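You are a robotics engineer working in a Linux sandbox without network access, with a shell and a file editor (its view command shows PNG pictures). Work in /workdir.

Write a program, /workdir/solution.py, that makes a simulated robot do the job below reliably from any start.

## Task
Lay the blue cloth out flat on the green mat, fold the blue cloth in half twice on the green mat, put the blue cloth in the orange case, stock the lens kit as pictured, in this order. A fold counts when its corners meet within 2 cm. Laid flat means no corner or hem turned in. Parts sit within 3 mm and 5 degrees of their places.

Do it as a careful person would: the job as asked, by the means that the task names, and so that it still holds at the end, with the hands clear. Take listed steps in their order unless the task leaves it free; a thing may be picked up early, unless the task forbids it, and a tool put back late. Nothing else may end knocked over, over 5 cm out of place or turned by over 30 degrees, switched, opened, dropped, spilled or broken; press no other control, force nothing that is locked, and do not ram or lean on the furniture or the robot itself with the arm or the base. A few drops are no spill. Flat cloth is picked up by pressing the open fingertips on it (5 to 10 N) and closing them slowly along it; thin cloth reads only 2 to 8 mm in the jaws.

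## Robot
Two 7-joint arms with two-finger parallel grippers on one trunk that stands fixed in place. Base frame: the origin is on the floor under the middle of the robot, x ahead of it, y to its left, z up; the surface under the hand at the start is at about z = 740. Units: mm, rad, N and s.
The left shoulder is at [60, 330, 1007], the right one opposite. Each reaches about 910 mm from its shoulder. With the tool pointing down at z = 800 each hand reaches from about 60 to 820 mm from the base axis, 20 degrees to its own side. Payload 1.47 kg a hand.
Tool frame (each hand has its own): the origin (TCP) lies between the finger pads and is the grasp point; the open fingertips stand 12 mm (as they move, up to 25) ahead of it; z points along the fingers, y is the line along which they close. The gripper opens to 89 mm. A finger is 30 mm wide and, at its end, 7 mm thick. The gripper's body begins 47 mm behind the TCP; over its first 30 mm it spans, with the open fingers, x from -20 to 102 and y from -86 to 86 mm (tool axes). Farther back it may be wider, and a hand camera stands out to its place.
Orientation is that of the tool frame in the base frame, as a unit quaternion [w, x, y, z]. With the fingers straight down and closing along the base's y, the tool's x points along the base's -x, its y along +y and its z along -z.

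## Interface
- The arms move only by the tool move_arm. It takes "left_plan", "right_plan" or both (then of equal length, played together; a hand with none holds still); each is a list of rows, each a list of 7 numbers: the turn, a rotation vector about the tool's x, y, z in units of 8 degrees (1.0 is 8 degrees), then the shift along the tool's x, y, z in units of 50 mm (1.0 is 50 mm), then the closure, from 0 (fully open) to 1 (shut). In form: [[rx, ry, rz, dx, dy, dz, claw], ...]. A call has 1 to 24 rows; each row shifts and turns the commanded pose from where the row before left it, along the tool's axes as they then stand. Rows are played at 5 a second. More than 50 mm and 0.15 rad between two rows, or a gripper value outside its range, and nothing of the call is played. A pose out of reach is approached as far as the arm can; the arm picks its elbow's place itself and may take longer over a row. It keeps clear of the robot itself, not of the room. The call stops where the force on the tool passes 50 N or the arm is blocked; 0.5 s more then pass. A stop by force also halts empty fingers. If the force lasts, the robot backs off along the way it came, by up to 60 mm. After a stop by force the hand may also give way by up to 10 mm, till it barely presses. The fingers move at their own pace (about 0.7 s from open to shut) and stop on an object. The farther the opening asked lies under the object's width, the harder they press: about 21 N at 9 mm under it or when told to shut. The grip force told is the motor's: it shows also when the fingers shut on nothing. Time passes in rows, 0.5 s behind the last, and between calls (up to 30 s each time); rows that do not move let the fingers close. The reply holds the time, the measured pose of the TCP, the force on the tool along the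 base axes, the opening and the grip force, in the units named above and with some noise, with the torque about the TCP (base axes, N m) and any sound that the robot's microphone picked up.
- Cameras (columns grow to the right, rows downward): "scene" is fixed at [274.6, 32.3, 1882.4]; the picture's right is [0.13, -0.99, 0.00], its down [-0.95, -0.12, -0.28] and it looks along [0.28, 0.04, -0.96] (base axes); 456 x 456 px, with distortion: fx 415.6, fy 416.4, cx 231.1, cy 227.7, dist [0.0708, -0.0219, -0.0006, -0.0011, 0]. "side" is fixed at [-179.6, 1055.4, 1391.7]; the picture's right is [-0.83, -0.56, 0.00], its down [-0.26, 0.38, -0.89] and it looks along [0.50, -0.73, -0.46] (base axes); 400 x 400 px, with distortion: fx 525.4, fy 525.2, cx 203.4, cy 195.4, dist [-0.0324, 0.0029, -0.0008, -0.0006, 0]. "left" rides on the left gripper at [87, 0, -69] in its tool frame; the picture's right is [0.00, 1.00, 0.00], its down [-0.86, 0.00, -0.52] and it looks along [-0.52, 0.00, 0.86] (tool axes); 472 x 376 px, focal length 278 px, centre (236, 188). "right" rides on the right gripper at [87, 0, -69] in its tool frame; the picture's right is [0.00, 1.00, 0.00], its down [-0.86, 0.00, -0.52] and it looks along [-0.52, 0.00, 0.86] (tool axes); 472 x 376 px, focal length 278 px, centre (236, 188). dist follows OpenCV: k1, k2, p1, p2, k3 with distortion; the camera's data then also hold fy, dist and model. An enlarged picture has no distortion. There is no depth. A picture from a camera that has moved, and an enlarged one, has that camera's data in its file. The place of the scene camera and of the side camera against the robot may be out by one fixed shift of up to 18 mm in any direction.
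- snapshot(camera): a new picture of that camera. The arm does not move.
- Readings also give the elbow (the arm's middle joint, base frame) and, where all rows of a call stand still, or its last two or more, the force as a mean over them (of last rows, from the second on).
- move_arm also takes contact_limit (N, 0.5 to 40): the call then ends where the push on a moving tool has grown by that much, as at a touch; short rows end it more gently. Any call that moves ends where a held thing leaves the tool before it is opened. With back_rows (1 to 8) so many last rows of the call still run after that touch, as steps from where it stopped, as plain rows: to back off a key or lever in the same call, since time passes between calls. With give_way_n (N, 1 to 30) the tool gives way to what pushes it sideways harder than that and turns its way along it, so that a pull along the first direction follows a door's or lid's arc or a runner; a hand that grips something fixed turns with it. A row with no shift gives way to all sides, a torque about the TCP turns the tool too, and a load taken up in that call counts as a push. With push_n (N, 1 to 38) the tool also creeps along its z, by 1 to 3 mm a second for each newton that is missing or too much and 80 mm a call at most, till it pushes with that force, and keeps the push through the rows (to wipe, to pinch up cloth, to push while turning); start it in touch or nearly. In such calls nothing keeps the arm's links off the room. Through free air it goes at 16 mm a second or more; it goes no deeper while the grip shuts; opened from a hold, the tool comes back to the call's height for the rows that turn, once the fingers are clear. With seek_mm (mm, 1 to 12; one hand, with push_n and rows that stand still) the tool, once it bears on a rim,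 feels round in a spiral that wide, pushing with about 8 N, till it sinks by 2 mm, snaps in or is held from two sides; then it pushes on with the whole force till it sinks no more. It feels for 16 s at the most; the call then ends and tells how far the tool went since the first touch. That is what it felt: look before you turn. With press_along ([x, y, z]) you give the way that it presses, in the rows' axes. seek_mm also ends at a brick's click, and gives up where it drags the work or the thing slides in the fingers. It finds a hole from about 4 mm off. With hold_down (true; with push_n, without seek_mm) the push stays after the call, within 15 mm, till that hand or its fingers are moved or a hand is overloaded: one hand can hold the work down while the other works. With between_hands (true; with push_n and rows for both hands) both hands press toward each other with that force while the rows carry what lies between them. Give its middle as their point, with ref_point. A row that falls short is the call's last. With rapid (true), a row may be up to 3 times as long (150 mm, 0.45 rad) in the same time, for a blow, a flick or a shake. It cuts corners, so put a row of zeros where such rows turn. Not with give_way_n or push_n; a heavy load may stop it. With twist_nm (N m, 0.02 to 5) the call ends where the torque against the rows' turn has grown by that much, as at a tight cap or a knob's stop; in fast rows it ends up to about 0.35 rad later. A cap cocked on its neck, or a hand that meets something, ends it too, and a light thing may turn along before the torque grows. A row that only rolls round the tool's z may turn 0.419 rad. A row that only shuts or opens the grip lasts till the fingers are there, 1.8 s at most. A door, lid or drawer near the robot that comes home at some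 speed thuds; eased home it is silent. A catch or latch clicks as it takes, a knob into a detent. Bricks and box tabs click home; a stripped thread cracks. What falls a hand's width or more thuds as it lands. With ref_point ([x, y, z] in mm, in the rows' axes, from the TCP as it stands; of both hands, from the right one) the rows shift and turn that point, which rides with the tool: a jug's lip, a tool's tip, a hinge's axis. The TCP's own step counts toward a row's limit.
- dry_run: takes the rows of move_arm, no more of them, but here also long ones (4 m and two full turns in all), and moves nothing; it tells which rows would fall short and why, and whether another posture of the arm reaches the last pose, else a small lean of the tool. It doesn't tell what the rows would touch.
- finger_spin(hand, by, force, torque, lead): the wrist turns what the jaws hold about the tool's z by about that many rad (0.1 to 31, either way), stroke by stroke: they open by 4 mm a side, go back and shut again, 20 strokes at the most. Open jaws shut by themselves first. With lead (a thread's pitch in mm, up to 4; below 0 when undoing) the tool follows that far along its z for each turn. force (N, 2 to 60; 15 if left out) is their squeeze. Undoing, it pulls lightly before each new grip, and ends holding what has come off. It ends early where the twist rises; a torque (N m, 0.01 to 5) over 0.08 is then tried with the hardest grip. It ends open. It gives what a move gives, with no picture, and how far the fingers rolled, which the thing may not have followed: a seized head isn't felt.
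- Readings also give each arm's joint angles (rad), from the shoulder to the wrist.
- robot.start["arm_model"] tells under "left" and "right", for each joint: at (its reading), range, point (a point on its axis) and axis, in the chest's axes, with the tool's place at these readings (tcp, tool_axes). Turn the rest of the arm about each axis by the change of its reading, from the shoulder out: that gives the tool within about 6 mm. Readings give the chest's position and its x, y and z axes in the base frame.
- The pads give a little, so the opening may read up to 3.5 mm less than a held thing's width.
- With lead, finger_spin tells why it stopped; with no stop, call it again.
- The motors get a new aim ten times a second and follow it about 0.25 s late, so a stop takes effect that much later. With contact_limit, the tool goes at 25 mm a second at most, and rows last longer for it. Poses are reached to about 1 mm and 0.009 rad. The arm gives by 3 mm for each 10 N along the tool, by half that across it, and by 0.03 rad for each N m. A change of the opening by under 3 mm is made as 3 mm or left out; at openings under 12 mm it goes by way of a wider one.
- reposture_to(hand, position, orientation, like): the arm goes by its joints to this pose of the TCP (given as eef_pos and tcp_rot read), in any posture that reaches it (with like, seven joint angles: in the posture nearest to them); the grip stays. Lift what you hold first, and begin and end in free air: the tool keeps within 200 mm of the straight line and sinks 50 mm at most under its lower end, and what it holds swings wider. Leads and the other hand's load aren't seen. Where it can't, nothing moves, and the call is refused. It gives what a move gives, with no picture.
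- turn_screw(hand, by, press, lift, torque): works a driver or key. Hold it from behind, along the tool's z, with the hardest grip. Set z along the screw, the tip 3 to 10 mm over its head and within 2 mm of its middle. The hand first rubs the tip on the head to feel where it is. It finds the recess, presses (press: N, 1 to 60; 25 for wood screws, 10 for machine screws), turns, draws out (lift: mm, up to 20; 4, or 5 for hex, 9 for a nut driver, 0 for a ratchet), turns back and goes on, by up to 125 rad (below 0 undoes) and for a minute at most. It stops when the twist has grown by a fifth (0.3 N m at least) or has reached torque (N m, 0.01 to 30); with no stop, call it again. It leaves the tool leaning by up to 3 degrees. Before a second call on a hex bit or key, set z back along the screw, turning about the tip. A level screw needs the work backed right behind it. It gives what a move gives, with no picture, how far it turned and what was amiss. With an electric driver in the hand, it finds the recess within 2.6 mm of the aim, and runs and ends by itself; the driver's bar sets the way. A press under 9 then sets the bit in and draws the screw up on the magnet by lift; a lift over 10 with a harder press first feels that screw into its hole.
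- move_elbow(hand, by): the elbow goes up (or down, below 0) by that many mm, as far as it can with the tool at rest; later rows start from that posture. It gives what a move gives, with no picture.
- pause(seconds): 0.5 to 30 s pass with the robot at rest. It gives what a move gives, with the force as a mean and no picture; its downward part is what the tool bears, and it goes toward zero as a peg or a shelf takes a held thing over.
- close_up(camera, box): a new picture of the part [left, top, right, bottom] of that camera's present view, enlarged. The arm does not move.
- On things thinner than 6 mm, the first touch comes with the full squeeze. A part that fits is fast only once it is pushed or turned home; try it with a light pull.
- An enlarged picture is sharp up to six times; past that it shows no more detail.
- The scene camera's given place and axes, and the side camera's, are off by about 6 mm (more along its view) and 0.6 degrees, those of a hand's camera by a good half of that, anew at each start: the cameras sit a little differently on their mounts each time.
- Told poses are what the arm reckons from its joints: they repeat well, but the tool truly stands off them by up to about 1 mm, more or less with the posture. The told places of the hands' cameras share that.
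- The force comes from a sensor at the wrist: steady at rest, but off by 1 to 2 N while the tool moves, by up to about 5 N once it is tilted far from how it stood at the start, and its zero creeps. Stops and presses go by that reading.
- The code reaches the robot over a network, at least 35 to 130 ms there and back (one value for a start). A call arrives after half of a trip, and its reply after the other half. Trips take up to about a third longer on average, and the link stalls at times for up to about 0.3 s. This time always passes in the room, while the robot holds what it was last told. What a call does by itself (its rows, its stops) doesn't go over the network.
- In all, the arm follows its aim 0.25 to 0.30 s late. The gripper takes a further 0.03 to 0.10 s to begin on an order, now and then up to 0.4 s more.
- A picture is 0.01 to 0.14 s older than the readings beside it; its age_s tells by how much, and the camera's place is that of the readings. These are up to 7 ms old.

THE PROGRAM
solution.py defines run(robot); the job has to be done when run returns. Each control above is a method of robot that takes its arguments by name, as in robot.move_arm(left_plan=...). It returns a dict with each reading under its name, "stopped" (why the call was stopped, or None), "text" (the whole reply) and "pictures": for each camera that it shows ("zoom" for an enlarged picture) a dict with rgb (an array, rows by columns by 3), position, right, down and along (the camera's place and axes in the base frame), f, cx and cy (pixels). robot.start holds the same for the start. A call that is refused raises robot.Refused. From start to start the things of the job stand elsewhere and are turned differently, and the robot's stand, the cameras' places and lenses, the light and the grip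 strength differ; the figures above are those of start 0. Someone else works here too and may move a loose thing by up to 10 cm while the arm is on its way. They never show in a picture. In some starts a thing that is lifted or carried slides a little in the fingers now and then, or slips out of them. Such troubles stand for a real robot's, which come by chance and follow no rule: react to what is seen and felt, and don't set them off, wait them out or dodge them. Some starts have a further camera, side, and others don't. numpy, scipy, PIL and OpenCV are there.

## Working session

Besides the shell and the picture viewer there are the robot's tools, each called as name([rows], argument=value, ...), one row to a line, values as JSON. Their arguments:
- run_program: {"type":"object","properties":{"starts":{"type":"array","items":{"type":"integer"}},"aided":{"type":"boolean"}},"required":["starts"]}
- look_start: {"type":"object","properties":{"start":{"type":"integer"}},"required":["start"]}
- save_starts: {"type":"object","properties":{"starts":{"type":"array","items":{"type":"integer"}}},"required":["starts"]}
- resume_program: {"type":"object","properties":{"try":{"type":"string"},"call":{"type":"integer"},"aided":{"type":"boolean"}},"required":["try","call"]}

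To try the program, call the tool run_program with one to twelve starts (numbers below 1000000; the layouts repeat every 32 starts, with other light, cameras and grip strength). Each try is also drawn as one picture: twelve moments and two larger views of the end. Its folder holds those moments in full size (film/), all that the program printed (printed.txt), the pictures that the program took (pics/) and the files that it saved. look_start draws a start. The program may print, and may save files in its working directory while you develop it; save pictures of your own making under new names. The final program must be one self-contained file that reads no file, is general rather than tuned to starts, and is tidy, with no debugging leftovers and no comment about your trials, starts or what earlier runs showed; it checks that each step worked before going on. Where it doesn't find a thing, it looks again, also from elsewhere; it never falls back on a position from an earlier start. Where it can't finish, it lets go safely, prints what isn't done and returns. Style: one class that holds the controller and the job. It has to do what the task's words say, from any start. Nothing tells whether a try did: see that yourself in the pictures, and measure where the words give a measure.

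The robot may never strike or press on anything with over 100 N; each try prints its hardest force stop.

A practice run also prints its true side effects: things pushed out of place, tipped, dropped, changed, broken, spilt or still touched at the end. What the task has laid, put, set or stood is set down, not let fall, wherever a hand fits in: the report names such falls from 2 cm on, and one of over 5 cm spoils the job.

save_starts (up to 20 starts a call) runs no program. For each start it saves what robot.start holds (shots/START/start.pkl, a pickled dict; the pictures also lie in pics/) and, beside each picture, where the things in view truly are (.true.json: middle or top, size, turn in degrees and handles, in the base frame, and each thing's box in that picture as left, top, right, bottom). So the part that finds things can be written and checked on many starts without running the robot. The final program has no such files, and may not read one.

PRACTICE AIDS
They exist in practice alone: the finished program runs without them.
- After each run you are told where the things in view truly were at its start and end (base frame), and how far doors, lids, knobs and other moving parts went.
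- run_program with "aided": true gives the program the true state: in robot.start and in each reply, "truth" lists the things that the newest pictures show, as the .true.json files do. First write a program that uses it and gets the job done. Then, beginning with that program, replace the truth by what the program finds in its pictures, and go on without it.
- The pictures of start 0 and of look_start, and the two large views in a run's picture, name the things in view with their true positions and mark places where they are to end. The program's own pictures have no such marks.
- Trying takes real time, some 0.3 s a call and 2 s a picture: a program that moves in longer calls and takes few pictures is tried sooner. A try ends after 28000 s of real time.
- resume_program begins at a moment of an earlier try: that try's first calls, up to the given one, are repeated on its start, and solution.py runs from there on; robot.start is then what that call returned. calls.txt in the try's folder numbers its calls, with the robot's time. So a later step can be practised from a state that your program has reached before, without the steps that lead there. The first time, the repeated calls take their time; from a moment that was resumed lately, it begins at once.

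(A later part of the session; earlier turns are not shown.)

```bash
cd /workdir && cat src/b_cloth.py src/e_job.py
```

```text
# ---------------------------------------------------------------------------------- the cloth

@dataclass
class Corner:
    """A sharp turn of the cloth's outline, with the two straight runs that leave it."""
    point: np.ndarray
    edges: np.ndarray
    lengths: np.ndarray
    angle: float
    blunt: float
    clean: float

    @property
    def inward(self):
        return unit(self.edges.sum(0))

    @property
    def doubt(self):
        """Near zero for a true corner that lies flat and free."""
        return (max(abs(self.angle - 92) - 4, 0) / 12 + max(self.blunt - 2.5, 0) / 2
                + max(55 - self.lengths.min(), 0) / 25 + max(65 - self.clean, 0) / 25)


class Cloth:
    """The blue cloth as it shows on a map of the table."""

    def __init__(self, plan):
        self.plan = plan
        r, g, b = np.moveaxis(cv2.GaussianBlur(plan.rgb.astype(np.float32), (0, 0), 0.8 / plan.step) + 2, -1, 0)
        blueness = (b - g) / (b + g)
        blue = (blueness > 0.07) & ((b - r) / (b + r) > 0.15) & plan.seen
        count, labels, stats, _ = cv2.connectedComponentsWithStats(blue.astype(np.uint8))
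        if count < 2 or stats[1:, 4].max() * plan.step ** 2 < 1500:
            raise Trouble("the cloth is not in view")
        body = (labels == 1 + np.argmax(stats[1:, 4])).astype(np.uint8)
        contour = max(cv2.findContours(body, cv2.RETR_EXTERNAL, cv2.CHAIN_APPROX_NONE)[0], key=len)
        self.mask = cv2.drawContours(np.zeros_like(body), [contour], -1, 1, -1)
        self.area = float(self.mask.sum()) * plan.step ** 2
        self.centre = plan.world(np.argwhere(self.mask).mean(0)[::-1])
        self.cut_off = bool((cv2.dilate(self.mask, np.ones((5, 5), np.uint8), borderValue=0).astype(bool)
                             & ~np.pad(plan.seen[1:-1, 1:-1], 1)).any())
        self.outline = self._resample(plan.world(contour[:, 0]))
        self.creases = self._creases(np.log(b), np.log(r))
        self.corners = sorted(self._corners(), key=lambda corner: corner.doubt)

    @staticmethod
    def _resample(points):
        """The outline anticlockwise, one point to the millimetre."""
        points = gaussian_filter1d(points, 1.0, axis=0, mode="wrap")
        if cv2.contourArea(points.astype(np.float32), True) < 0:
            points = points[::-1]
        closed = np.vstack([points, points[:1]])
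        run = np.r_[0, np.cumsum(np.linalg.norm(np.diff(closed, axis=0), axis=1))]
        return np.column_stack([np.interp(np.arange(run[-1]), run, closed[:, i]) for i in (0, 1)])

    def _creases(self, *channels):
        """Where shading or a hem shows that the cloth is not one smooth layer."""
        step = self.plan.step
        inner = (cv2.distanceTransform(self.mask, cv2.DIST_L2, 3) * step > 3.5).astype(np.float32)

        def blur(layer, sigma):
            weight = cv2.GaussianBlur(inner, (0, 0), sigma / step)
            return cv2.GaussianBlur(layer * inner, (0, 0), sigma / step) / np.maximum(weight, 1e-3)

        blue, red = channels
        shade = np.abs(blur(blue, 1.8) - blur(blue, 9.0)) / 0.055
        sheen = np.abs(blur(red - blue, 1.8) - blur(red - blue, 9.0)) / 0.09
        return (np.maximum(shade, sheen) > 1) & (inner > 0)

    def _straight_run(self, index, way):
        """The line along which the outline leaves a point, and how far it keeps to it."""
        points = self.outline[(index + way * np.arange(330)) % len(self.outline)]
        length = 22
        while True:
            part = points[4:length]
            middle = part.mean(0)
            along = np.linalg.svd(part - middle, full_matrices=False)[2][0]
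            along *= np.sign(along @ (part[-1] - part[0]))
            ahead = points[length:length + 6]
            if len(ahead) < 6 or np.abs((ahead - middle) @ perp(along)).max() > 2.0 + length / 100:
                return middle, along, length
            length += 4

    def _corners(self):
        line, span = self.outline, 12
        back, ahead = np.roll(line, span, 0) - line, np.roll(line, -span, 0) - line
        turn = np.degrees(np.arctan2(ahead[:, 0] * back[:, 1] - ahead[:, 1] * back[:, 0], (back * ahead).sum(1))) % 360
        sharpest = np.min([np.roll(turn, k) for k in range(-span, span + 1)], 0)
        creases = self.plan.world(np.argwhere(self.creases)[:, ::-1])
        for index in np.flatnonzero((turn == sharpest) & (turn < 135)):
            (p, a, length_a), (q, b, length_b) = self._straight_run(index, 1), self._straight_run(index, -1)
            angle = np.degrees(np.arccos(np.clip(a @ b, -1, 1)))
            if not 30 < angle < 150:
                continue
            point = p + a * np.linalg.solve(np.column_stack([a, -b]), q - p)[0]
            radii = np.sort(np.linalg.norm(creases - point, axis=1))
            enough = int(25 / self.plan.step ** 2)
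            clean = radii[enough] if len(radii) > enough else CLOTH_SIDE
            blunt = np.linalg.norm(line - point, axis=1).min()
            if blunt > 8:
                point = line[index]
            yield Corner(point, np.array([a, b]), np.array([length_a, length_b], float), angle, blunt, clean)

    def along_outline(self, point, length=0):
        """The outline's point at that distance round from `point`, and the inward normal there."""
        line = self.outline
        index = np.argmin(np.linalg.norm(line - point, axis=1)) + int(length)
        return line[index % len(line)], perp(unit(line[(index + 12) % len(line)] - line[(index - 12) % len(line)]))

    def grips_behind(self, tip):
        """Points close to a tip and yet well inside the outline, best first."""
        points = self.plan.points(self.mask)[::7]
        depths = self.plan.sample(cv2.distanceTransform(self.mask, cv2.DIST_L2, 5), points) * self.plan.step
        away = np.linalg.norm(points - tip, axis=1)
        return points[np.argsort(away + 9 * np.maximum(away - 34, 0) - 4 * np.minimum(depths, 25))[:200]]

    def box(self):
        """The corners, anticlockwise, of the smallest rectangle round the cloth."""
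        corners = cv2.boxPoints(cv2.minAreaRect(self.outline.astype(np.float32))).astype(float)
        return corners if cv2.contourArea(corners.astype(np.float32), True) > 0 else corners[::-1]

    def frame(self, angle):
        """The middle of the cloth's box, facing along the side that is nearest to that angle."""
        box = self.box()
        return Frame(box.mean(0), nearest(bearing(box[1] - box[0]), angle, 90))

    def farthest(self, direction):
        return self.outline[np.argmax(self.outline @ direction)]

    def edge(self, frame, axis, sign, across):
        """Where the outline crosses an axis of a frame on one side, that far off the axis."""
        local = frame.local(self.outline)
        reach = sign * local[np.abs(local[:, 1 - axis] - across) < 14, axis]
        if len(reach) < 10:
            raise Trouble("the cloth does not lie where it did")
        return sign * float(np.median(reach[reach > reach.max() - 10]))

    def side_corners(self, square, side):
        """For each hand, the corner at its end of the near or the far side."""
        return {hand: self.farthest(side * square.ahead + left * square.left) for hand, left in SIDE.items()}

    def flat_corners(self, angle):
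        """Where the four corners of the spread cloth lie, and where they belong in the flat square that fits it best."""
        half, rough = HEM_LENGTH / 2, self.frame(angle)
        x, y, angle = least_squares(lambda place: Frame(place[:2], place[2]).outside(self.outline[::6], half, half),
                                    [*rough.centre, rough.angle], loss="cauchy", f_scale=2).x
        square = Frame(np.array([x, y]), angle).corners(half, half)
        return np.array([self.farthest(corner - [x, y]) for corner in square]), square

    def breadth(self, tip, outward):
        """How broad the cloth is just behind a tip: about 20 at a sharp corner, and more at one that is turned in."""
        behind, across = Frame(tip, bearing(outward)).local(self.outline).T
        return float(np.ptp(across[behind > -8]))

    def is_spread(self):
        return self.area > 0.73 * CLOTH_SIDE ** 2

    def free_hem(self, angle, side):
        """For each hand its end of a whole straight hem along the near or far side; None if none shows there.

        A cloth that is folded into a triangle shows hems too, but they are doubled and slant by half a right angle.
        """
        hems, most_slant = [], np.interp(self.area / CLOTH_SIDE ** 2, [0.38, 0.42, 0.49, 0.51], [0, 27, 27, 43])
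        for turn in (0, -18, 18, -35, 35):
            ends = self.side_corners(Frame(self.centre, angle + turn), side)
            length, slant = dist(*ends.values()), abs(nearest(bearing(ends["left"] - ends["right"]) - 90 - angle, 0))
            if 185 < length < 315 and slant < most_slant and gaps(np.linspace(*ends.values()), self.outline).max() < 28:
                hems.append((length - slant, ends))
        return max(hems, key=lambda hem: hem[0])[1] if hems else None

    def dents(self, square):
        """Where the outline stays well inside its square, worst first: the point, the inward direction and the lack."""
        rim, dents = border(square, 30), []
        lacks = gaps(rim, self.outline)
        for index in np.argsort(-lacks):
            edge, inward = self.along_outline(rim[index])
            if lacks[index] > 6.5 and all(dist(edge, other) > 70 for other, _, _ in dents):
                dents.append((edge, inward, lacks[index]))
        return dents

    def is_flat(self, leeway):
        """Whether the cloth fills its whole square, with no corner or hem turned in."""
        tips, square = self.flat_corners(0)
        return (not self.cut_off and np.linalg.norm(tips - square, axis=1).max() < 6 + leeway
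                and gaps(border(square, 30), self.outline).max() < 5.5 + leeway)

    def fills(self, least, most, gap):
        """Whether the short and the long side of the cloth's box lie within these limits, and the cloth fills that box."""
        box = self.box()
        sides = np.sort([dist(box[0], box[1]), dist(box[1], box[2])])
        return not self.cut_off and (least < sides).all() and (sides < most).all() and gaps(border(box, 30), self.outline).max() < gap

    def is_halved(self):
        return self.fills((138, 285), (158, 310), 24)

    def is_quartered(self, leeway):
        """Whether the cloth is folded twice. Layers that are out of line make it larger."""
        return self.fills(135, 154.5 + leeway, 40)


class Layers:
    """The cloth round a point, seen closely and aslant.

    The edge of a layer shows as a thin line. Such lines fence in the face: the smooth top that reaches inward.
    """

    def __init__(self, view, place, level):
        self.plan = plan = view.plan(place.centre, 55, TABLE + level, 0.2)
        self.place = place
        r, g, b = np.moveaxis(cv2.GaussianBlur(plan.rgb.astype(np.float32), (0, 0), 1.5) + 2, -1, 0)
        self.blue = next(iter(plan.patches(((b - g) / (b + g) > 0.05) & ((b - r) / (b + r) > 0.1) & plan.seen, 600)), None)
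        if self.blue is None:
            raise Trouble("the cloth does not lie where it did")
        light = np.log(plan.rgb[..., 1:].sum(-1) + 8.0)
        x, y, xx, yy, xy = (gaussian_filter(light, 1.3, order) for order in ((0, 1), (1, 0), (0, 2), (2, 0), (1, 1)))
        lines = gaussian_filter(np.hypot(np.abs(xx + yy) / 2 + np.hypot((xx - yy) / 2, xy), 0.4 * np.hypot(x, y)), 1.5)
        smooth = self.depth_in(self.blue & (lines < 2.1 * np.median(lines[self.blue]))) > 1.5
        self.face = max(plan.patches(smooth, 0), key=lambda patch: (place.local(plan.points(patch))[:, 0] < 0).sum())
        contours = cv2.findContours(self.blue.astype(np.uint8), cv2.RETR_EXTERNAL, cv2.CHAIN_APPROX_NONE)[0]
        self.outline = plan.world(max(contours, key=len)[:, 0])

    def depth_in(self, mask):
        return cv2.distanceTransform(mask.astype(np.uint8), cv2.DIST_L2, 5) * self.plan.step

    def tips(self):
        """The corners that show where the folded cloth is open: the top layer's, then those of the outline."""
        face, outward = self.plan.points(self.face), self.place.ahead
        reach = gaussian_filter1d(self.outline @ outward, 2, mode="wrap")
        tips = (reach == maximum_filter1d(reach, 25, mode="wrap")) & (reach > reach.max() - 18)
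        return np.vstack([face[np.argmax(face @ outward)] + 3 * outward, self.outline[tips]])

    def flap(self, edge, lack):
        """The tip of a flap that is turned onto the cloth at a point of its edge, or None if none shows."""
        body = self.plan.inside(self.outline) | ~self.plan.seen
        tip, depth = self.plan.peak(self.depth_in(body) * (self.blue & (self.depth_in(~self.face) > 4.5)),
                                    lambda points: np.linalg.norm(points - edge, axis=1) < 2 * lack + 15)
        return tip if max(lack / 2, 5) < depth < 1.6 * lack + 8 else None


# ---------------------------------------------------------------------------------- the job

class Job:
    """Controls the two arms and does the job with them."""

    PARKED = {"left": np.array([400.0, 480.0, 1060.0, 20.0, 0.0, 0.0]), "right": np.array([380.0, -330.0, 1060.0, 20.0, 0.0, 0.0])}
    EASY_POSTURE = [0.0, -0.3, 0.0, 2.0, 0.0, 1.4, 0.0]
    PINCH_SPAN = 50.0
    BUNCHED = 3.4
    BOTH_HEMS = (1.95, 3.3)
    ALL_LAYERS = 2.15
    HEM = 9.0
    TOE_LEAN = 33.0
    TOE_SPAN = 80.0
    SLANT = -16.0
    OVERHANG = 24.0
    BITE = 45.0
    TOW_HEIGHT = 80.0
    CRAB = 12.0
    CLOSE = 240.0
    LEAN_APART = {"left": -8.0, "right": 22.0}

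    def __init__(self, robot):
        self.robot = robot
        self.state = robot.start
        self.opening = {hand: FULL_OPENING for hand in HANDS}
        self.cameras, self.parts, self.fallen = {}, {}, {}
        self.empty_places, self.mishaps = [], dict.fromkeys(PARTS, 0)
        self.front = self.right_edge = self.left_edge = self.obstacles = None
        self.case = self.work = self.brink = self.cloth_place = self.spine_side = None
        self.free_side = NEAR
        self.stretched = self.corner_grip = None
        self.chance = np.random.default_rng(0)

    # ------------------------------------------------------------------------------ moving

    def act(self, control, **arguments):
        try:
            reply = getattr(self.robot, control)(**arguments)
        except self.robot.Refused as refusal:
            raise Trouble(f"{control} was refused ({refusal})") from None
        if "left_eef_pos" in reply:
            self.state = reply
        return reply

    def tell(self, text):
        print(text)

    def note(self, *things):
        pass

    def axes(self, hand):
        return Rotation.from_quat(np.roll(self.state[hand + "_tcp_rot"], -1)).as_matrix()

    def pose(self, hand):
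        position, (yaw, tilt, roll) = self.state[hand + "_eef_pos"], tool_angles(self.axes(hand))
        return np.array([*position, nearest(yaw, azimuth(hand, position)), tilt, roll])

    def width(self, hand):
        return self.state[hand + "_width"]

    def row(self, hand, turn=(0, 0, 0), shift=(0, 0, 0)):
        closure = np.clip(1 - self.opening[hand] / FULL_OPENING, 0, 1)
        return [*map(float, np.divide(turn, np.radians(8))), *map(float, np.divide(shift, 50)), float(closure)]

    def play(self, rows, **options):
        """Play the hands' rows together; tell why they were stopped, if they were."""
        for first in range(0, len(next(iter(rows.values()))), 24):
            plans = {hand + "_plan": rows[hand][first:first + 24] for hand in rows}
            stopped = self.act("move_arm", **plans, **options)["stopped"]
            if stopped:
                return stopped
        return None

    def travel(self, ways, step, **options):
        """Take the hands along straight lines through their lists of poses."""
        here = {hand: self.pose(hand) for hand in ways}
        last = {hand: (here[hand][:3], self.axes(hand)) for hand in ways}
        rows = {hand: [] for hand in ways}
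        for goals in zip(*ways.values()):
            legs = {hand: goal - here[hand] for hand, goal in zip(ways, goals)}
            count = int(max(max(np.linalg.norm(leg[:3]) / step, np.linalg.norm(leg[3:]) / 7.5) for leg in legs.values())) + 1
            for hand, leg in legs.items():
                for pose in here[hand] + np.outer(np.arange(1, count + 1) / count, leg):
                    (position, axes), new_axes = last[hand], tool_axes(*pose[3:])
                    turn = Rotation.from_matrix(axes.T @ new_axes).as_rotvec()
                    rows[hand].append(self.row(hand, turn, axes.T @ (pose[:3] - position)))
                    last[hand] = pose[:3], new_axes
                here[hand] = here[hand] + leg
        return self.play(rows, **options)

    def move(self, step=45.0, within=15.0, **ways):
        """Move through free air, and make sure that the hands arrive."""
        ways = {hand: np.atleast_2d(way) for hand, way in ways.items()}
        stopped = self.travel(ways, step)
        if stopped:
            raise Trouble(stopped)
        for hand, way in ways.items():
            if np.linalg.norm(self.pose(hand)[:3] - way[-1, :3]) > within:
                raise Trouble(f"the {hand} hand did not get to {way[-1, :3].round()}")

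    def feel(self, hand, pose, force, step=10.0):
        """Move toward a pose until something pushes back; tell whether something did."""
        return self.travel({hand: [pose]}, step, contact_limit=force) is not None

    def raised(self, hand, height):
        """The hand's pose with its fingertips at least that high above the table."""
        return self.above(hand, self.pose(hand), height)

    @staticmethod
    def above(hand, pose, height):
        """A pose raised to at least that height, and leant outward if the reach asks for it."""
        return within_reach(hand, lifted(pose, max(TABLE + height - tip_of(pose)[2], 0)))

    def way_to(self, hand, pose, height=130.0):
        """Up, across and down to a pose."""
        return [self.raised(hand, height), self.above(hand, pose, height), pose]

    def set_jaws(self, **openings):
        self.opening.update(openings)
        self.play({hand: [self.row(hand)] for hand in openings})

    def step_aside(self, hand):
        """Take a hand up and a little to its own side, as far as it gets."""
        self.travel({hand: [self.pose(hand) + [0, 40 * SIDE[hand], 40, 0, 0, 0]]}, 20)

    def wound_up(self, hand):
        """Whether the arm has worked its way into a posture in which a shoulder joint nears its end."""
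        return np.abs(self.state[hand + "_joint angles"])[[0, 2]].max() > 1.8

    def park(self, *hands):
        for hand in hands:
            try:
                if dist(self.pose(hand), self.PARKED[hand]) > 20:
                    self.move(**{hand: self.way_to(hand, self.PARKED[hand])})
            except Trouble:
                self.take_easy_posture(hand)
            if self.wound_up(hand):
                self.take_easy_posture(hand)

    def take_easy_posture(self, hand):
        """Park an arm in a posture that leaves every joint room to move."""
        pose = self.PARKED[hand]
        orientation = np.roll(Rotation.from_matrix(tool_axes(*pose[3:])).as_quat(), 1)
        self.act("reposture_to", hand=hand, position=pose[:3].tolist(), orientation=orientation.tolist(),
                 like=self.EASY_POSTURE)

    @staticmethod
    def lean_for(hand, yaw, *points, height=0.0):
        """The least tilt with which the hand reaches all these points, and the reach left over."""
        margins = {tilt: min(reach_margin(hand, tip_pose(point, height, yaw, tilt)) for point in points)
                   for tilt in (0, 10, 15, 20, 25, 30, 35, 40, -10, -15, -20)}
        tilt = next((tilt for tilt in margins if margins[tilt] >= 25), max(margins, key=margins.get))
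        return tilt, margins[tilt]

    def reaching(self, hand, point, height, yaw):
        """The pose for the fingertips above a point, leaning as much as the reach asks for."""
        return tip_pose(point, height, yaw, self.lean_for(hand, yaw, point, height=height)[0])
```

```bash
cd /workdir && cat src/h_cloth.py
```

```text
    # ------------------------------------------------------------------------------ holding cloth

    def hand_for(self, place):
        """The hand that is to work at a place; the other one is parked."""
        hand, other = HANDS if place[1] > max(self.case.centre[1] + 110, -150) else HANDS[::-1]
        self.park(other)
        return hand

    def look_at_cloth(self):
        """The whole cloth as seen from above. It is sought first where it was left."""
        places = [self.cloth_place, self.work.centre, self.case.centre, self.work.at(0, 250), self.case.centre - [200, 0]]
        for _ in range(7):
            place = places.pop(0)
            hand = self.hand_for(place)
            try:
                cloth = self.see_cloth(self.look_down(hand, place, 580, self.work.angle), place, 330)
            except Trouble:
                places.append(place)
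                continue
            self.cloth_place = cloth.box().mean(0)
            if not cloth.cut_off or dist(place, self.cloth_place) < 20:
                return cloth
            places.insert(0, self.cloth_place)
        raise Trouble("the cloth is not to be seen")

    def cloth_below(self, hand):
        """The cloth as a hovering hand sees it round its fingertips."""
        return self.see_cloth(self.picture(hand), tip_of(self.pose(hand)), 220)

    def holds_cloth(self, hand):
        return 0.7 < self.width(hand) < 30 and self.opening[hand] == 0

    def check_hold(self, *hands):
        for hand in hands:
            if not self.holds_cloth(hand):
                raise Trouble(f"the {hand} hand does not hold the cloth")

    def touch_down(self, clear, poses):
        """Bring the fingertips down at these poses till they touch, from that height on gently."""
        self.move(**{hand: self.way_to(hand, lifted(pose, clear)) for hand, pose in poses.items()})
        for hand, pose in poses.items():
            if not self.feel(hand, lifted(pose, -14), 2.5):
                raise Trouble("the fingers did not meet the table")

    def pinch(self, span=PINCH_SPAN, clear=20.0, drift=(0, 0), **poses):
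        """Press the open fingertips on the cloth at these poses and gather it between them, drifting meanwhile."""
        self.opening.update({hand: span for hand in poses})
        self.touch_down(clear, poses)
        for _ in range(3):
            if max(tip_of(self.pose(hand))[2] for hand in poses) > TABLE + 5:
                self.play({hand: [self.row(hand)] * 3 for hand in poses}, push_n=7)
        rows = {hand: [self.row(hand)] * 2 for hand in poses}
        for opening in np.linspace(span, 0, 10)[1:]:
            for hand in poses:
                self.opening[hand] = opening
                rows[hand].append(self.row(hand, shift=[*drift, 0] @ self.axes(hand) / 9))
        self.play({hand: rows[hand] + [self.row(hand)] * 2 for hand in poses}, push_n=7)
        for _ in range(2):
            if max(map(self.width, poses)) > 14:
                self.play({hand: [self.row(hand)] * 3 for hand in poses}, push_n=7)
        self.move(step=15, **{hand: self.raised(hand, 25) for hand in poses})
        self.check_hold(*poses)

    def can_pinch(self, point):
        """Whether the fingers have level ground round a point: on the mat, or on the floor of the case."""
        return point[0] > self.front + 28 and (self.case.outside(point, *CASE_HALF) > 38 or self.compartment().outside(point, 58, 58) < 0)

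    def least_tilts(self, span):
        """How much the hands have to lean apart with their fingertips that far from each other."""
        return {hand: tilt * (span < self.CLOSE) for hand, tilt in self.LEAN_APART.items()}

    def edge_pose(self, hand, point, along, inward, least_tilt, span=PINCH_SPAN):
        """The pose for a pinch that makes a tuck along the hem, just beyond a point of it."""
        point = point + 18 * along + (self.HEM + span / 2) * inward
        yaw = nearest(bearing(along), self.work.angle + 90, 180)
        tilt, margin = self.lean_for(hand, yaw, point)
        if margin < 8 or not self.can_pinch(point):
            raise Trouble(f"the hem is out of the {hand} hand's reach")
        return tip_pose(point, 0, yaw, max(tilt, least_tilt, key=abs))

    def carry(self, frame, sides, stations, step):
        """Take the hands abreast through stations (ahead, height, roll) of a place."""
        def poses(hand, tilt):
            return [tip_pose(frame.at(ahead, sides[hand]), height, frame.angle + 90, tilt, roll) for ahead, height, roll in stations]

        tilts = self.least_tilts(sides["left"] - sides["right"])
        tilts["right"] = max(np.arange(np.clip(self.pose("right")[4], tilts["right"], 40), 41, 2),
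                             key=lambda tilt: min(20, *(reach_margin("right", pose) for pose in poses("right", tilt))))
        self.move(step=step, **{hand: [within_reach(hand, pose) for pose in poses(hand, tilts[hand])] for hand in HANDS})
        self.check_hold(*sides)

    def hang(self, stations):
        """Lift the cloth by both hands and draw it taut between them; tell where they then are."""
        right, span = -122, dist(*(tip_of(self.pose(hand)) for hand in HANDS))
        self.carry(self.work, {"right": right, "left": right + max(span - 30, 175)}, stations, 30)
        pose = self.pose("left")
        pose[:2] += (right + 400 - self.work.local(tip_of(pose))[1]) * self.work.left
        self.feel("left", pose, 2.5)
        self.check_hold(*HANDS)
        return {"right": right, "left": self.work.local(tip_of(self.pose("left")))[1] - 5}

    def shake(self):
        """Flap the hanging cloth, so that what clings to it falls free."""
        swings = [35, 35, -35, -35, 35, 35, -35, -35, 0, 0, 0]
        self.play({hand: [self.row(hand, shift=[*swing * self.work.ahead, 0] @ self.axes(hand)) for swing in swings] for hand in HANDS})
        self.check_hold(*HANDS)

    def lay_away(self):
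        """Hang the cloth and lay it down away from the robot, so that its free edge lies near."""
        sides = self.hang([(-90, 300, 0), (-245, 300, 0)])
        self.note("span", sides["left"] - sides["right"], self.width("left"), self.width("right"))
        self.shake()
        self.carry(self.work, sides, [(-245, 280, 0), (-100, 210, 0), (115, 25, 0)], 25)
        self.free_side = NEAR

    def lay_toward(self):
        """Hang the cloth and lay it down toward the robot, so that its free edge lies far."""
        sides = self.hang([(-40, 280, -15), (130, 280, -35)])
        self.carry(self.work, sides, [(130, 255, -35), (40, 215, -35), (-110, 70, -20), (-160, 35, 0)], 20)
        self.free_side = FAR

    def slide(self, strokes_by_hand, back=0):
        """Press the shut fingertips on the cloth and slide its top layer, first that far the other way.

        A stroke is a point, a shift and a yaw.
        """
        points = [point for point, _, _ in strokes_by_hand.values()]
        tilts = self.least_tilts(dist(*points) if len(points) > 1 else np.inf)
        poses = {hand: tip_pose(point, 0, yaw, max(self.lean_for(hand, yaw, point, point + shift)[0], tilts[hand], key=abs))
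                 for hand, (point, shift, yaw) in strokes_by_hand.items()}
        self.opening.update({hand: 0 for hand in poses})
        self.touch_down(25, poses)
        rows = {hand: [self.row(hand)] * 2 for hand in poses}
        for share in (-1, 1) if back else (1,):
            legs = {hand: share * back * unit(shift) + max(share, 0) * shift for hand, (_, shift, _) in strokes_by_hand.items()}
            steps = int(max(map(np.linalg.norm, legs.values())) / 9) + 2
            for hand, leg in legs.items():
                rows[hand] += [self.row(hand, shift=[*leg / steps, 0] @ self.axes(hand))] * steps + [self.row(hand)]
        self.play(rows, push_n=3)
        self.move(**{hand: self.raised(hand, 130) for hand in poses})

    def drag(self, cloth, side):
        """Slide the spread cloth by two corners; this pulls out ridges and tucks behind them."""
        work = self.work
        length = np.clip(CLOTH_SIDE / 2 - np.max(work.local(cloth.outline)[:, 0] * side), 65, 140)
        outwards = {hand: side * work.ahead + left * work.left for hand, left in SIDE.items()}
        points = {hand: cloth.farthest(outward) - 20 * outward for hand, outward in outwards.items()}
        if side == NEAR:
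            length = min(length, min(point[0] for point in points.values()) - self.front - 28)
        if length > 25:
            self.slide({hand: (points[hand], length * (side * work.ahead + 0.04 * left * work.left), work.angle + 90)
                        for hand, left in SIDE.items()})

    def widen(self, ends, again):
        """Slide the two ends of the free hem apart; this pulls out the pleats that cross it.

        If that has to be done again, a side is likely turned over. Fingers farther in roll that back.
        """
        along, lack = unit(ends["left"] - ends["right"]), HEM_LENGTH - dist(*ends.values())
        inset, stroke = (16 + min(0.6 * lack, 26), min(lack, 50)) if again and lack < 75 else (16, 0.55 * lack)
        self.slide({hand: (ends[hand] - inset * left * along + 16 * self.free_side * perp(along), stroke * left * along, self.work.angle + 90)
                    for hand, left in SIDE.items()})

    def stretch(self, tips, square):
        """Slide the corner that lies worst, and the one opposite, out to where they belong."""
        worst = np.argmax(np.linalg.norm(square - tips, axis=1))
        pair, strokes_by_hand = sorted([worst, (worst + 2) % 4], key=lambda index: -square[index] @ self.work.left), {}
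        for hand, index in zip(HANDS, pair):
            outward = unit(square[index] - square.mean(0))
            yaw = nearest(bearing(outward) + 90, azimuth(hand, tips[index]), 180)
            strokes_by_hand[hand] = tips[index] - 16 * outward, square[index] - tips[index] + 3 * outward, yaw
        self.slide(strokes_by_hand)

    def flip_back(self, hand, tip, outward, depth, yaw):
        """Sweep the shut fingertips just above the cloth, so that they catch a small flap's tip and turn it over."""
        tilt = self.lean_for(hand, yaw, tip + 2 * depth * outward)[0]
        self.opening[hand] = 0
        self.touch_down(25, {hand: tip_pose(tip - 22 * outward, 0, yaw, tilt)})
        level = tip_of(self.pose(hand))[2] - TABLE
        arc = [(-22, 2), (-7, 2), (0, 4), (depth - 7, 7), (2 * depth, 3)]
        self.move(step=5, **{hand: [tip_pose(tip + run * outward, level + rise, yaw, tilt) for run, rise in arc]})
        self.move(**{hand: self.raised(hand, 130)})

    def unroll(self, edge, inward, lack, depth):
        """Open the edge of the spread cloth where it is turned in.

        A flap on top is turned back. Else the cloth is rubbed in and out again, and what was curled under stays behind.
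        """
        hand, other = HANDS if self.work.local(edge)[1] > -20 or edge[0] > 690 else HANDS[::-1]
        self.park(other)
        tip = self.look_closely(hand, Frame(edge + 20 * inward, bearing(-inward)), inward).flap(edge, lack)
        yaw = nearest(bearing(inward) + 90, azimuth(hand, edge), 180)
        self.note("unroll" if tip is None else "v", lack, 0 if tip is None else dist(tip, edge))
        if tip is None:
            self.slide({hand: (edge + depth * inward, -(3 + lack / 2) * inward, yaw)}, back=min(25 + lack, 55))
        elif (width := (tip - edge) @ inward) < 20:
            self.flip_back(hand, tip, -inward, width + 2, yaw)
        else:
            self.slide({hand: (tip - 4 * inward, -2 * width * inward, yaw)})

    def smooth(self, cloth, goes):
        """Pull a corner out that lacks cloth; where that did not help or does not fit, unroll the edge."""
        tips, square = cloth.flat_corners(self.work.angle)
        tip, corner = max(zip(tips, square), key=lambda pair: dist(*pair))
        dents, stretched, self.stretched = cloth.dents(square), self.stretched, None
        sharp = dist(tip, corner) < 9 or cloth.breadth(tip, unit(corner - square.mean(0))) < 33
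        if not dents or dist(tip, corner) > 5 and sharp and (stretched is None or dist(stretched, corner) > 60):
            self.stretched = corner
            return self.stretch(tips, square)
        for dent in dents[:2]:
            self.unroll(*dent, depth=(9, 9, 26)[goes % 3])

    def slip_off(self, *hands):
        """Open the leaning fingers a little and draw them back off the cloth."""
        self.set_jaws(**{hand: 24 for hand in hands})
        self.move(step=15, within=35, **{hand: self.pose(hand) - [*45 * self.axes(hand)[:, 2], 0, 0, 0] for hand in hands})

    def put_cloth_down(self):
        """Lay whatever the hands hold of the cloth on the mat, let go, and lift the hands clear."""
        work, holding = self.work, [hand for hand in HANDS if self.holds_cloth(hand)]
        crowded = self.state.get("stopped") or "other arm" in self.state.get("text", "")
        if any(tip_of(self.pose(hand))[2] > TABLE + 45 for hand in holding):
            hand, other = HANDS if "left" in holding else HANDS[::-1]
            self.set_jaws(**{other: FULL_OPENING})
            self.step_aside(other)
            self.park(other)
            stations = [(-130, 400), (-110, 280), (70, 20)]
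            self.move(step=30, **{hand: [self.raised(hand, 350)] + [self.reaching(hand, work.at(ahead, 0), height, work.angle + 45)
                                                                    for ahead, height in stations]})
            self.cloth_place, holding = work.centre, [hand]
        if holding:
            self.set_jaws(**{hand: self.PINCH_SPAN + 15 for hand in holding})
        if crowded:
            self.step_aside("right")
        low = [hand for hand in HANDS if tip_of(self.pose(hand))[2] < TABLE + 120]
        if low:
            self.move(**{hand: self.raised(hand, 130) for hand in low})
        self.opening.update({hand: FULL_OPENING for hand in HANDS})

    def free_hands(self):
        """Put the cloth down. Where the arms cannot lay it out, they just lower it."""
        try:
            self.put_cloth_down()
        except Trouble as trouble:
            self.tell(f"Putting the cloth down: {trouble}.")
            self.withdraw()

    # ------------------------------------------------------------------------------ laying flat

    def take_anywhere(self, hand, cloth):
        """Lift the cloth, by its likeliest corner if the hand can get at that."""
        grips = [(corner.doubt, corner.point + np.clip(corner.clean - 18, 34, 46) * corner.inward, corner.inward)
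                 for corner in cloth.corners]
        grips += [(20 + depth / 10, point + depth * inward, inward)
                  for depth in (30, 60) for point, inward in map(cloth.along_outline, cloth.outline[::45])]
        if self.corner_grip and cloth.plan.sample(cloth.mask, self.corner_grip[0]):
            grips.append((-1, *self.corner_grip))
        self.corner_grip = None
        for doubt, point, inward in sorted(grips, key=lambda grip: grip[0] + self.chance.uniform(0, 1)):
            yaw = nearest(bearing(inward) + 90, azimuth(hand, point) + 30 * SIDE[hand], 180)
            tilt, margin = self.lean_for(hand, yaw, point)
            if margin > 10 and self.can_pinch(point):
                self.note("doubt", doubt)
                self.pinch(clear=60, **{hand: tip_pose(point, 0, yaw, tilt)})
                return self.move(step=35, **{hand: self.raised(hand, 110)})
        raise Trouble("the cloth is out of reach")

    def draw_out(self, cloth):
        """Hang the cloth from the left hand and lay it out in a line. What hung lowest, a corner, trails last."""
        work = self.work
        self.park("right")
        self.take_anywhere("left", cloth)
        stations = [(-80, -40, 310, 0), (-120, -175, 435, 0), (-115, -165, 400, 0), (60, 235, 25, -10)]
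        way = [within_reach("left", tip_pose(work.at(ahead, side), height, work.angle + 60, tilt))
               for ahead, side, height, tilt in stations]
        self.move(step=35, left=way[:2])
        self.check_hold("left")
        self.move(step=25, left=way[2:])
        self.check_hold("left")

    def take_tail(self, cloth, tip):
        """Pinch the drawn out cloth with the right hand, close to its trailing tip."""
        yaw = self.work.angle + 66
        for point in cloth.grips_behind(tip):
            tilt, margin = self.lean_for("right", yaw, point) if self.can_pinch(point) else (0, 0)
            if margin > 10:
                return self.pinch(clear=35, right=tip_pose(point, 0, yaw, max(tilt, 22)))
        raise Trouble("the cloth is out of reach")

    def unfurl(self, cloth):
        """Take what hangs lowest with one hand after the other, till they hold neighbouring corners and the cloth falls open."""
        work = self.work
        self.draw_out(cloth)
        held = tip_of(self.pose("left"))[:2]
        cloth = self.see_cloth(self.look_from("right", work.at(-90, -110), 360, work.at(-50, -10)), work.at(-40, 0), 250)
        tip = max(cloth.outline, key=lambda point: dist(point, held))
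        self.note("length", dist(tip, held), self.width("left"))
        if dist(tip, held) < 240:
            self.cloth_place, self.corner_grip = (tip + held) / 2, (cloth.grips_behind(tip)[0], unit(held - tip))
            return
        self.take_tail(cloth, tip)
        for regrips_left in (1, 0):
            self.lay_away()
            self.set_jaws(left=self.PINCH_SPAN + 15)
            cloth = self.see_cloth(self.look_down("left", work.at(-20, 40), 520, work.angle), work.centre, 300)
            self.note("area", cloth.area / 900)
            held, tip = tip_of(self.pose("right"))[:2], cloth.farthest(0.2 * work.left - work.ahead)
            if (cloth.is_spread() or cloth.free_hem(work.angle, NEAR) or not regrips_left
                    or self.width("right") > self.BUNCHED or not 205 < dist(tip, held) < 310):
                return
            along = unit(held - tip)
            self.note("P", 0)
            self.pinch(44, 30, left=self.edge_pose("left", tip, along, perp(along), 0, 44))

    def lay_anew(self, ends):
        """Take the cloth by the ends of its free edge and lay it down from the other side."""
        side = self.free_side
        along, tilts = unit(ends["left"] - ends["right"]), self.least_tilts(dist(*ends.values()) - 36)
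        self.pinch(**{hand: self.edge_pose(hand, ends[hand], -left * along, side * perp(along), tilts[hand])
                      for hand, left in SIDE.items()})
        (self.lay_toward if side == NEAR else self.lay_away)()
        self.opening.update({hand: FULL_OPENING for hand in HANDS})
        self.move(step=10, **{hand: within_reach(hand, self.pose(hand) + [*(30 * side * self.work.ahead), 0, 0, 0, 0]) for hand in HANDS})

    def open_cloth(self, cloth, done):
        """One go at opening the cloth further. `done` names the goes since it was last gathered up; tell this one's name."""
        work, last = self.work, done[-1] if done else None
        self.cloth_place = work.centre
        ends = cloth.free_hem(work.angle, self.free_side)
        if self.case.outside(cloth.centre, *CASE_HALF) < 20:
            self.park("left")
            self.take_anywhere("right", cloth)
            return "gathered"
        if last == "stuck" or not cloth.is_spread() and (not ends or done.count("laid") > 3) or done.count("laid") > 5:
            self.unfurl(cloth)
            return "gathered"
        if cloth.is_spread() and (last == "laid" or cloth.outline[:, 0].min() < self.front + 5):
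            self.drag(cloth, self.free_side if last == "laid" else FAR)
            return "dragged"
        if (cloth.area > 0.8 * CLOTH_SIDE ** 2 and done[-7:] != ["smoothed"] * 7
                and dist(cloth.centre, work.centre) < 90 and self.lies_on_mat(cloth)):
            self.smooth(cloth, done.count("smoothed"))
            return "smoothed"
        if ends and dist(*ends.values()) < 262 and last != "widened" and all(map(self.can_pinch, ends.values())):
            self.widen(ends, "widened" in done)
            return "widened"
        self.lay_anew(ends or cloth.side_corners(cloth.frame(work.angle), self.free_side))
        return "laid"
```

```bash
cd /workdir && cat src/f_look.py; cat tools/t_z3.py
```

```text
    # ------------------------------------------------------------------------------ looking

    def calibrate(self, hand):
        """Find how a hand's camera sits and how it sees colours."""
        for x, y in ((560, 200), (520, 80), (600, 280), (500, 260)):
            self.move(**{hand: self.way_to(hand, tip_pose((x, SIDE[hand] * y), 230, 0, 45))})
            picture = self.shoot(hand)
            self.cameras[hand] = find_mount(picture), find_green(picture)
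            if all(found is not None for found in self.cameras[hand]):
                return self.park(hand)
        raise Trouble(f"the {hand} camera does not show the fingers and the mat")

    def shoot(self, hand, box=None):
        """A picture from a hand's camera, or a part of it enlarged, once the arm has come to rest."""
        self.act("pause", seconds=0.5)
        if box is None:
            return self.act("snapshot", camera=hand)["pictures"][hand]
        return self.act("close_up", camera=hand, box=[int(v) for v in box])["pictures"]["zoom"]

    def picture(self, hand, box=None):
        return View(self.shoot(hand, box), *self.cameras[hand])

    def zoom(self, hand, point, height, half=(75, 60)):
        """An enlarged picture of a point that high above the table."""
        lens = self.robot.start["pictures"][hand]
        half, size = np.array(half), np.array(lens["rgb"].shape[1::-1])
        ray = (([*point, TABLE + height] - self.pose(hand)[:3]) @ self.axes(hand) - CAMERA_IN_TOOL) @ CAMERA_AXES
        middle = np.clip(size / 2 + lens["f"] * ray[:2] / ray[2], half, size - half)
        return self.picture(hand, [*(middle - half), *(middle + half)])

    def look_down(self, hand, point, height, yaw):
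        """A picture of the table round a point, from above it or from as near as the arm gets."""
        self.opening[hand] = FULL_OPENING
        if self.wound_up(hand):
            self.park(hand)
        back = unit(SHOULDER[hand][:2] - point)
        for retreat in range(0, 400, 20):
            pose = camera_pose(point + retreat * back, height, yaw, 19 + np.degrees(np.arctan2(retreat, height)))
            if reach_margin(hand, pose) > 25:
                break
        self.move(within=80, **{hand: self.way_to(hand, pose)})
        return self.picture(hand, [84, 0, 388, FINGER_ROW])

    def look_from(self, hand, eye, height, point):
        """A picture of a point of the table, with the hand's camera that high above `eye`."""
        self.opening[hand] = FULL_OPENING
        tilt = 22 + np.degrees(np.arctan2(dist(eye, point), height))
        self.move(**{hand: self.way_to(hand, camera_pose(eye, height, bearing(point - eye), tilt))})
        return self.picture(hand)

    def look_closely(self, hand, place, side):
        """The cloth's layers round a place that faces its edge, seen from a little toward that side."""
        yaw, height = azimuth(hand, place.centre), 235
        tilt = 22 - np.degrees(np.arctan2(85 * side @ heading(yaw), height))
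        self.opening[hand] = FULL_OPENING
        self.move(**{hand: self.way_to(hand, camera_pose(place.centre + 85 * side, height, yaw, tilt))})
        return Layers(self.zoom(hand, place.centre, CASE_FLOOR, (56, 45)), place, CASE_FLOOR)

    def overview(self, hand, y):
        """A picture of the table's whole depth round that y."""
        self.opening[hand] = FULL_OPENING
        self.move(within=80, **{hand: self.way_to(hand, camera_pose((440, y), 560, 0, 33))})
        return self.picture(hand)

    def search(self, name, find, sure, views):
        """Look over the table from one place after another, adding to the views, till `find` is sure of a thing."""
        area = (self.front + 200, (self.right_edge + self.left_edge) / 2), (260, (self.left_edge - self.right_edge) / 2 + 80)
        finds, places = [find(view, *area) for view in views], [-230, 20, -520, -110, -370]
        while not finds or max(score for _, score in finds) < sure:
            if not places:
                raise Trouble(f"the {name} is not to be seen")
            views.append(self.overview("right", places.pop(0)))
            finds.append(find(views[-1], *area))
        return max(finds, key=lambda found: found[1])[0]

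    def search_case(self, views):
        self.case = self.search("case", find_case, 1.5, views)

    def search_part(self, part, views):
        try:
            self.parts[part] = self.search(part.name, partial(self.spot, part, False), 0.98, views)
        except Trouble:
            self.parts[part] = self.search(part.name, partial(self.spot, part, True), 0.6, views).centre

    def ground(self, part, lying, points):
        """How high above the table a part rests at these points: on the mat, the cloth, the foam or in a hole."""
        level = np.where(self.case.local(points)[..., 0] > FOAM_EDGE, FOAM_TOP, ON_CLOTH) * (self.case.outside(points, *CASE_HALF) < 0)
        for other in () if lying else PARTS:
            sunk = np.linalg.norm(points - self.hole(other), axis=-1) < other.hole_radius - part.radius + 6
            level = np.where(sunk, CASE_FLOOR, level)
        return level

    def spot(self, part, lying, view, middle, half):
        """The likeliest place in a view for a standing or a lying part, and how sure that is."""
        taken = [(point, other.radius + 8) for other, point in self.parts.items() if other != part]
        taken += [(point, 25) for point in self.empty_places]

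        def possible(level, points):
            fits = (self.ground(part, lying, points) == level) & (points > [self.front + 5, self.right_edge - 90 * (not lying)]).all(1)
            return np.all([fits, *(np.linalg.norm(points - point, axis=1) > room for point, room in taken)], 0)

        levels = [0.0] + [CASE_FLOOR, ON_CLOTH, FOAM_TOP][lying:] * bool(self.case.outside(middle, *CASE_HALF) < np.max(half))
        find = find_fallen if lying else find_part
        return max((find(view, part, middle, half, level, partial(possible, level)) for level in levels), key=lambda found: found[1])

    def survey(self):
        """Find the mat, what stands on it, and the cloth."""
        views = [self.overview("left", 330)]
        self.park("left")
        views += [self.overview("right", y) for y in (-60, -400)]
        plans = [view.plan((560, 0), (320, 760), step=2) for view in views]
        plan, green = plans[0], np.any([plan.match(GREEN) > 0.5 for plan in plans], 0)
        mat = next(iter(plan.patches(green, 100000)), None)
        if mat is None:
            raise Trouble("the mat is not to be seen")
        rows, columns = mat[mat.any(1)], mat[:, mat.any(0)]
        self.front, self.right_edge = plan.world([np.median(rows.argmax(1)), np.percentile(columns.argmax(0), 25)])
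        self.left_edge = plan.world([0, len(mat) - 1 - np.percentile(columns[::-1].argmax(0), 25)])[1]
        blue = np.any([plan.match(BLUE) > 0.5 for plan in plans], 0)
        taken = cv2.morphologyEx((plan.inside(self.mat(0)) & ~green & ~blue).astype(np.uint8), cv2.MORPH_OPEN, np.ones((31, 31)))
        self.search_case(views)
        self.obstacles = np.vstack([plan.points(cv2.morphologyEx(taken, cv2.MORPH_GRADIENT, np.ones((2, 2))))[::4],
                                    border(self.case.corners(*CASE_HALF), 20)])
        for part in PARTS:
            self.search_part(part, views)
        return self.see_cloth(views[0], (600, 270), (320, 420))

    def mat(self, margin):
        """The corners of the mat's near part, moved inward by a margin."""
        x, y = (self.front + margin, self.front + 600), (self.right_edge + margin, self.left_edge - margin)
        return np.array([(x[0], y[0]), (x[1], y[0]), (x[1], y[1]), (x[0], y[1])])

    def see_cloth(self, view, middle, half):
        plan = view.plan(middle, half)
        plan.seen &= plan.inside(self.mat(0) + [[-500, 10], [0, 10], [0, 500], [-500, 500]]) | plan.inside(self.case.corners(*CASE_HALF))
        return Cloth(plan)

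    # ------------------------------------------------------------------------------ planning

    def choose_work_place(self):
        """Where on the mat the flat cloth is to lie: clear of other things, and in reach of both hands."""
        options = []
        for angle in range(-40, 1, 5):
            half = CLOTH_SIDE / 2 * np.abs(heading(angle)).sum()
            for x in self.front + half + np.array([25, 50, 75]):
                for y in np.arange(self.left_edge - half - 40, -50, -15):
                    frame = Frame(np.array([x, y]), angle)
                    room = frame.outside(self.obstacles, CLOTH_SIDE / 2, CLOTH_SIDE / 2).min() - 45
                    if room < -30:
                        break
                    lean, reach = self.lean_for("right", angle + 90, frame.at(135, -132), frame.at(-120, -132))
                    reach = min(reach, self.lean_for("left", angle + 90, frame.at(135, 132))[1], 25)
                    score = (reach - 0.1 * lean - 0.15 * abs(angle) + min(room, 0.05 * room, 3) + 0.05 * (x - half)
                             - 0.05 * abs(y - 160) - 0.15 * max(y + 290 - self.left_edge, 0))
                    options.append((score, frame))
        if not options:
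            raise Trouble("there is no room for the cloth on the mat")
        return max(options, key=lambda option: option[0])[1]

    def strip_place(self, brink):
        """The middle of the hems of the once folded cloth, which lies so that one corner overhangs the brink."""
        return Frame(brink.at(-CLOTH_SIDE / 2 * heading(self.SLANT)[1] - self.OVERHANG, 0), self.SLANT)

    def choose_brink(self):
        """The place on the table's front edge at which the cloth is folded."""
        def merit(brink):
            strip, y = self.strip_place(brink), brink.centre[1]
            room = Frame(strip.at(CLOTH_SIDE / 4, 0), strip.angle).outside(self.obstacles, CLOTH_SIDE / 4, CLOTH_SIDE / 2).min()
            return min(room, 30) - 0.1 * abs(y - 85) - 0.2 * max(self.compartment().at(-200, 0)[1] - y, 0)

        return max((Frame(np.array([self.front - 10, y]), 0) for y in np.arange(self.left_edge - 170, 20, -10)), key=merit)

    def compartment(self):
        return Frame(self.case.at(COMPARTMENT, 0), nearest(self.case.angle, -90, 90))

    def course(self, start, crab):
        """The places and heights through which the fingers tow the folded cloth into the case, if it trails that much askew."""
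        floor = self.compartment()
        goal = Frame(floor.centre, np.clip(bearing(floor.centre - start.at(-TRAIL, 0)) + crab, floor.angle + 39, floor.angle + 50))
        end = Frame(goal.at(115 - self.BITE, 0), goal.angle - crab)
        course = [(place, self.TOW_HEIGHT) for place in trailing(start, Frame(end.at(-41, 0), end.angle))[1:]]
        return course + [(Frame(end.at(-16, 0), end.angle), 50), (end, 14)]

    def out_of_the_way(self, points, cloth):
        """How far points lie outside the room that the cloth and the hands on it will take."""
        strip = self.strip_place(self.brink)
        start = Frame(strip.at(CLOTH_SIDE / 2, 0) - self.BITE * heading(strip.angle - 45), strip.angle - 45)
        towed = [Frame(place.centre - 61 * heading(place.angle + crab), place.angle + crab + 45).outside(points, 75, 75) - 30
                 for crab in (0, 2 * self.CRAB) for place, _ in self.course(start, crab)[:-2]]
        return np.min([Frame(self.work.at(-170, 165), self.work.angle).outside(points, 400, 400), *towed,
                       Frame(self.brink.at(70, 175), 0).outside(points, 200, 380), gaps(points, cloth.outline) - 130], 0)
import sys,pickle,glob,numpy as np,cv2,time
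sys.path.insert(0,'.'); import solution as S
from scipy.spatial.distance import pdist
rows=[]
for f in ['093_start17','093_start20','093_start21','093_start22','095_start41']:
    for name,n,k in pickle.load(open('runs/%s/kept.pkl'%f,'rb')):
        if not k.get('pics'): continue
        p=k['pics'][2]; v=S.View(p,*p['cam']); C=np.array(k['truth']['own_corners']); c=C.mean(0)
        F=S.Frame(c[:2],S.bearing(c[:2]-k['cl'].mean(0))); t=time.time(); T=S.layer_tips(v,F,5)
        print(f,n,'true %.0f xy %.0f seen %.0f'%(pdist(C).max(),pdist(C[:,:2]).max(),pdist(T).max()),len(T),'%.2fs'%(time.time()-t))
        im=p['rgb'][:,:,::-1].astype(np.float32); im=np.clip(im*(200/np.percentile(im,98)),0,255).astype(np.uint8).copy()
        for c in C: cv2.circle(im,tuple(int(x) for x in v.project(c)),3,(0,0,255),1)
        for i,c in enumerate(T): cv2.circle(im,tuple(int(x) for x in v.project([*c,745])),7 if i==0 else 4,(255,255,255) if i==0 else (0,255,255),1)
        rows.append(cv2.resize(im,(400,320),interpolation=cv2.INTER_AREA))
rows+=[rows[0]*0]*2
cv2.imwrite('view/a.png',np.vstack([np.hstack(rows[i:i+4]) for i in range(0,12,4)]))
```

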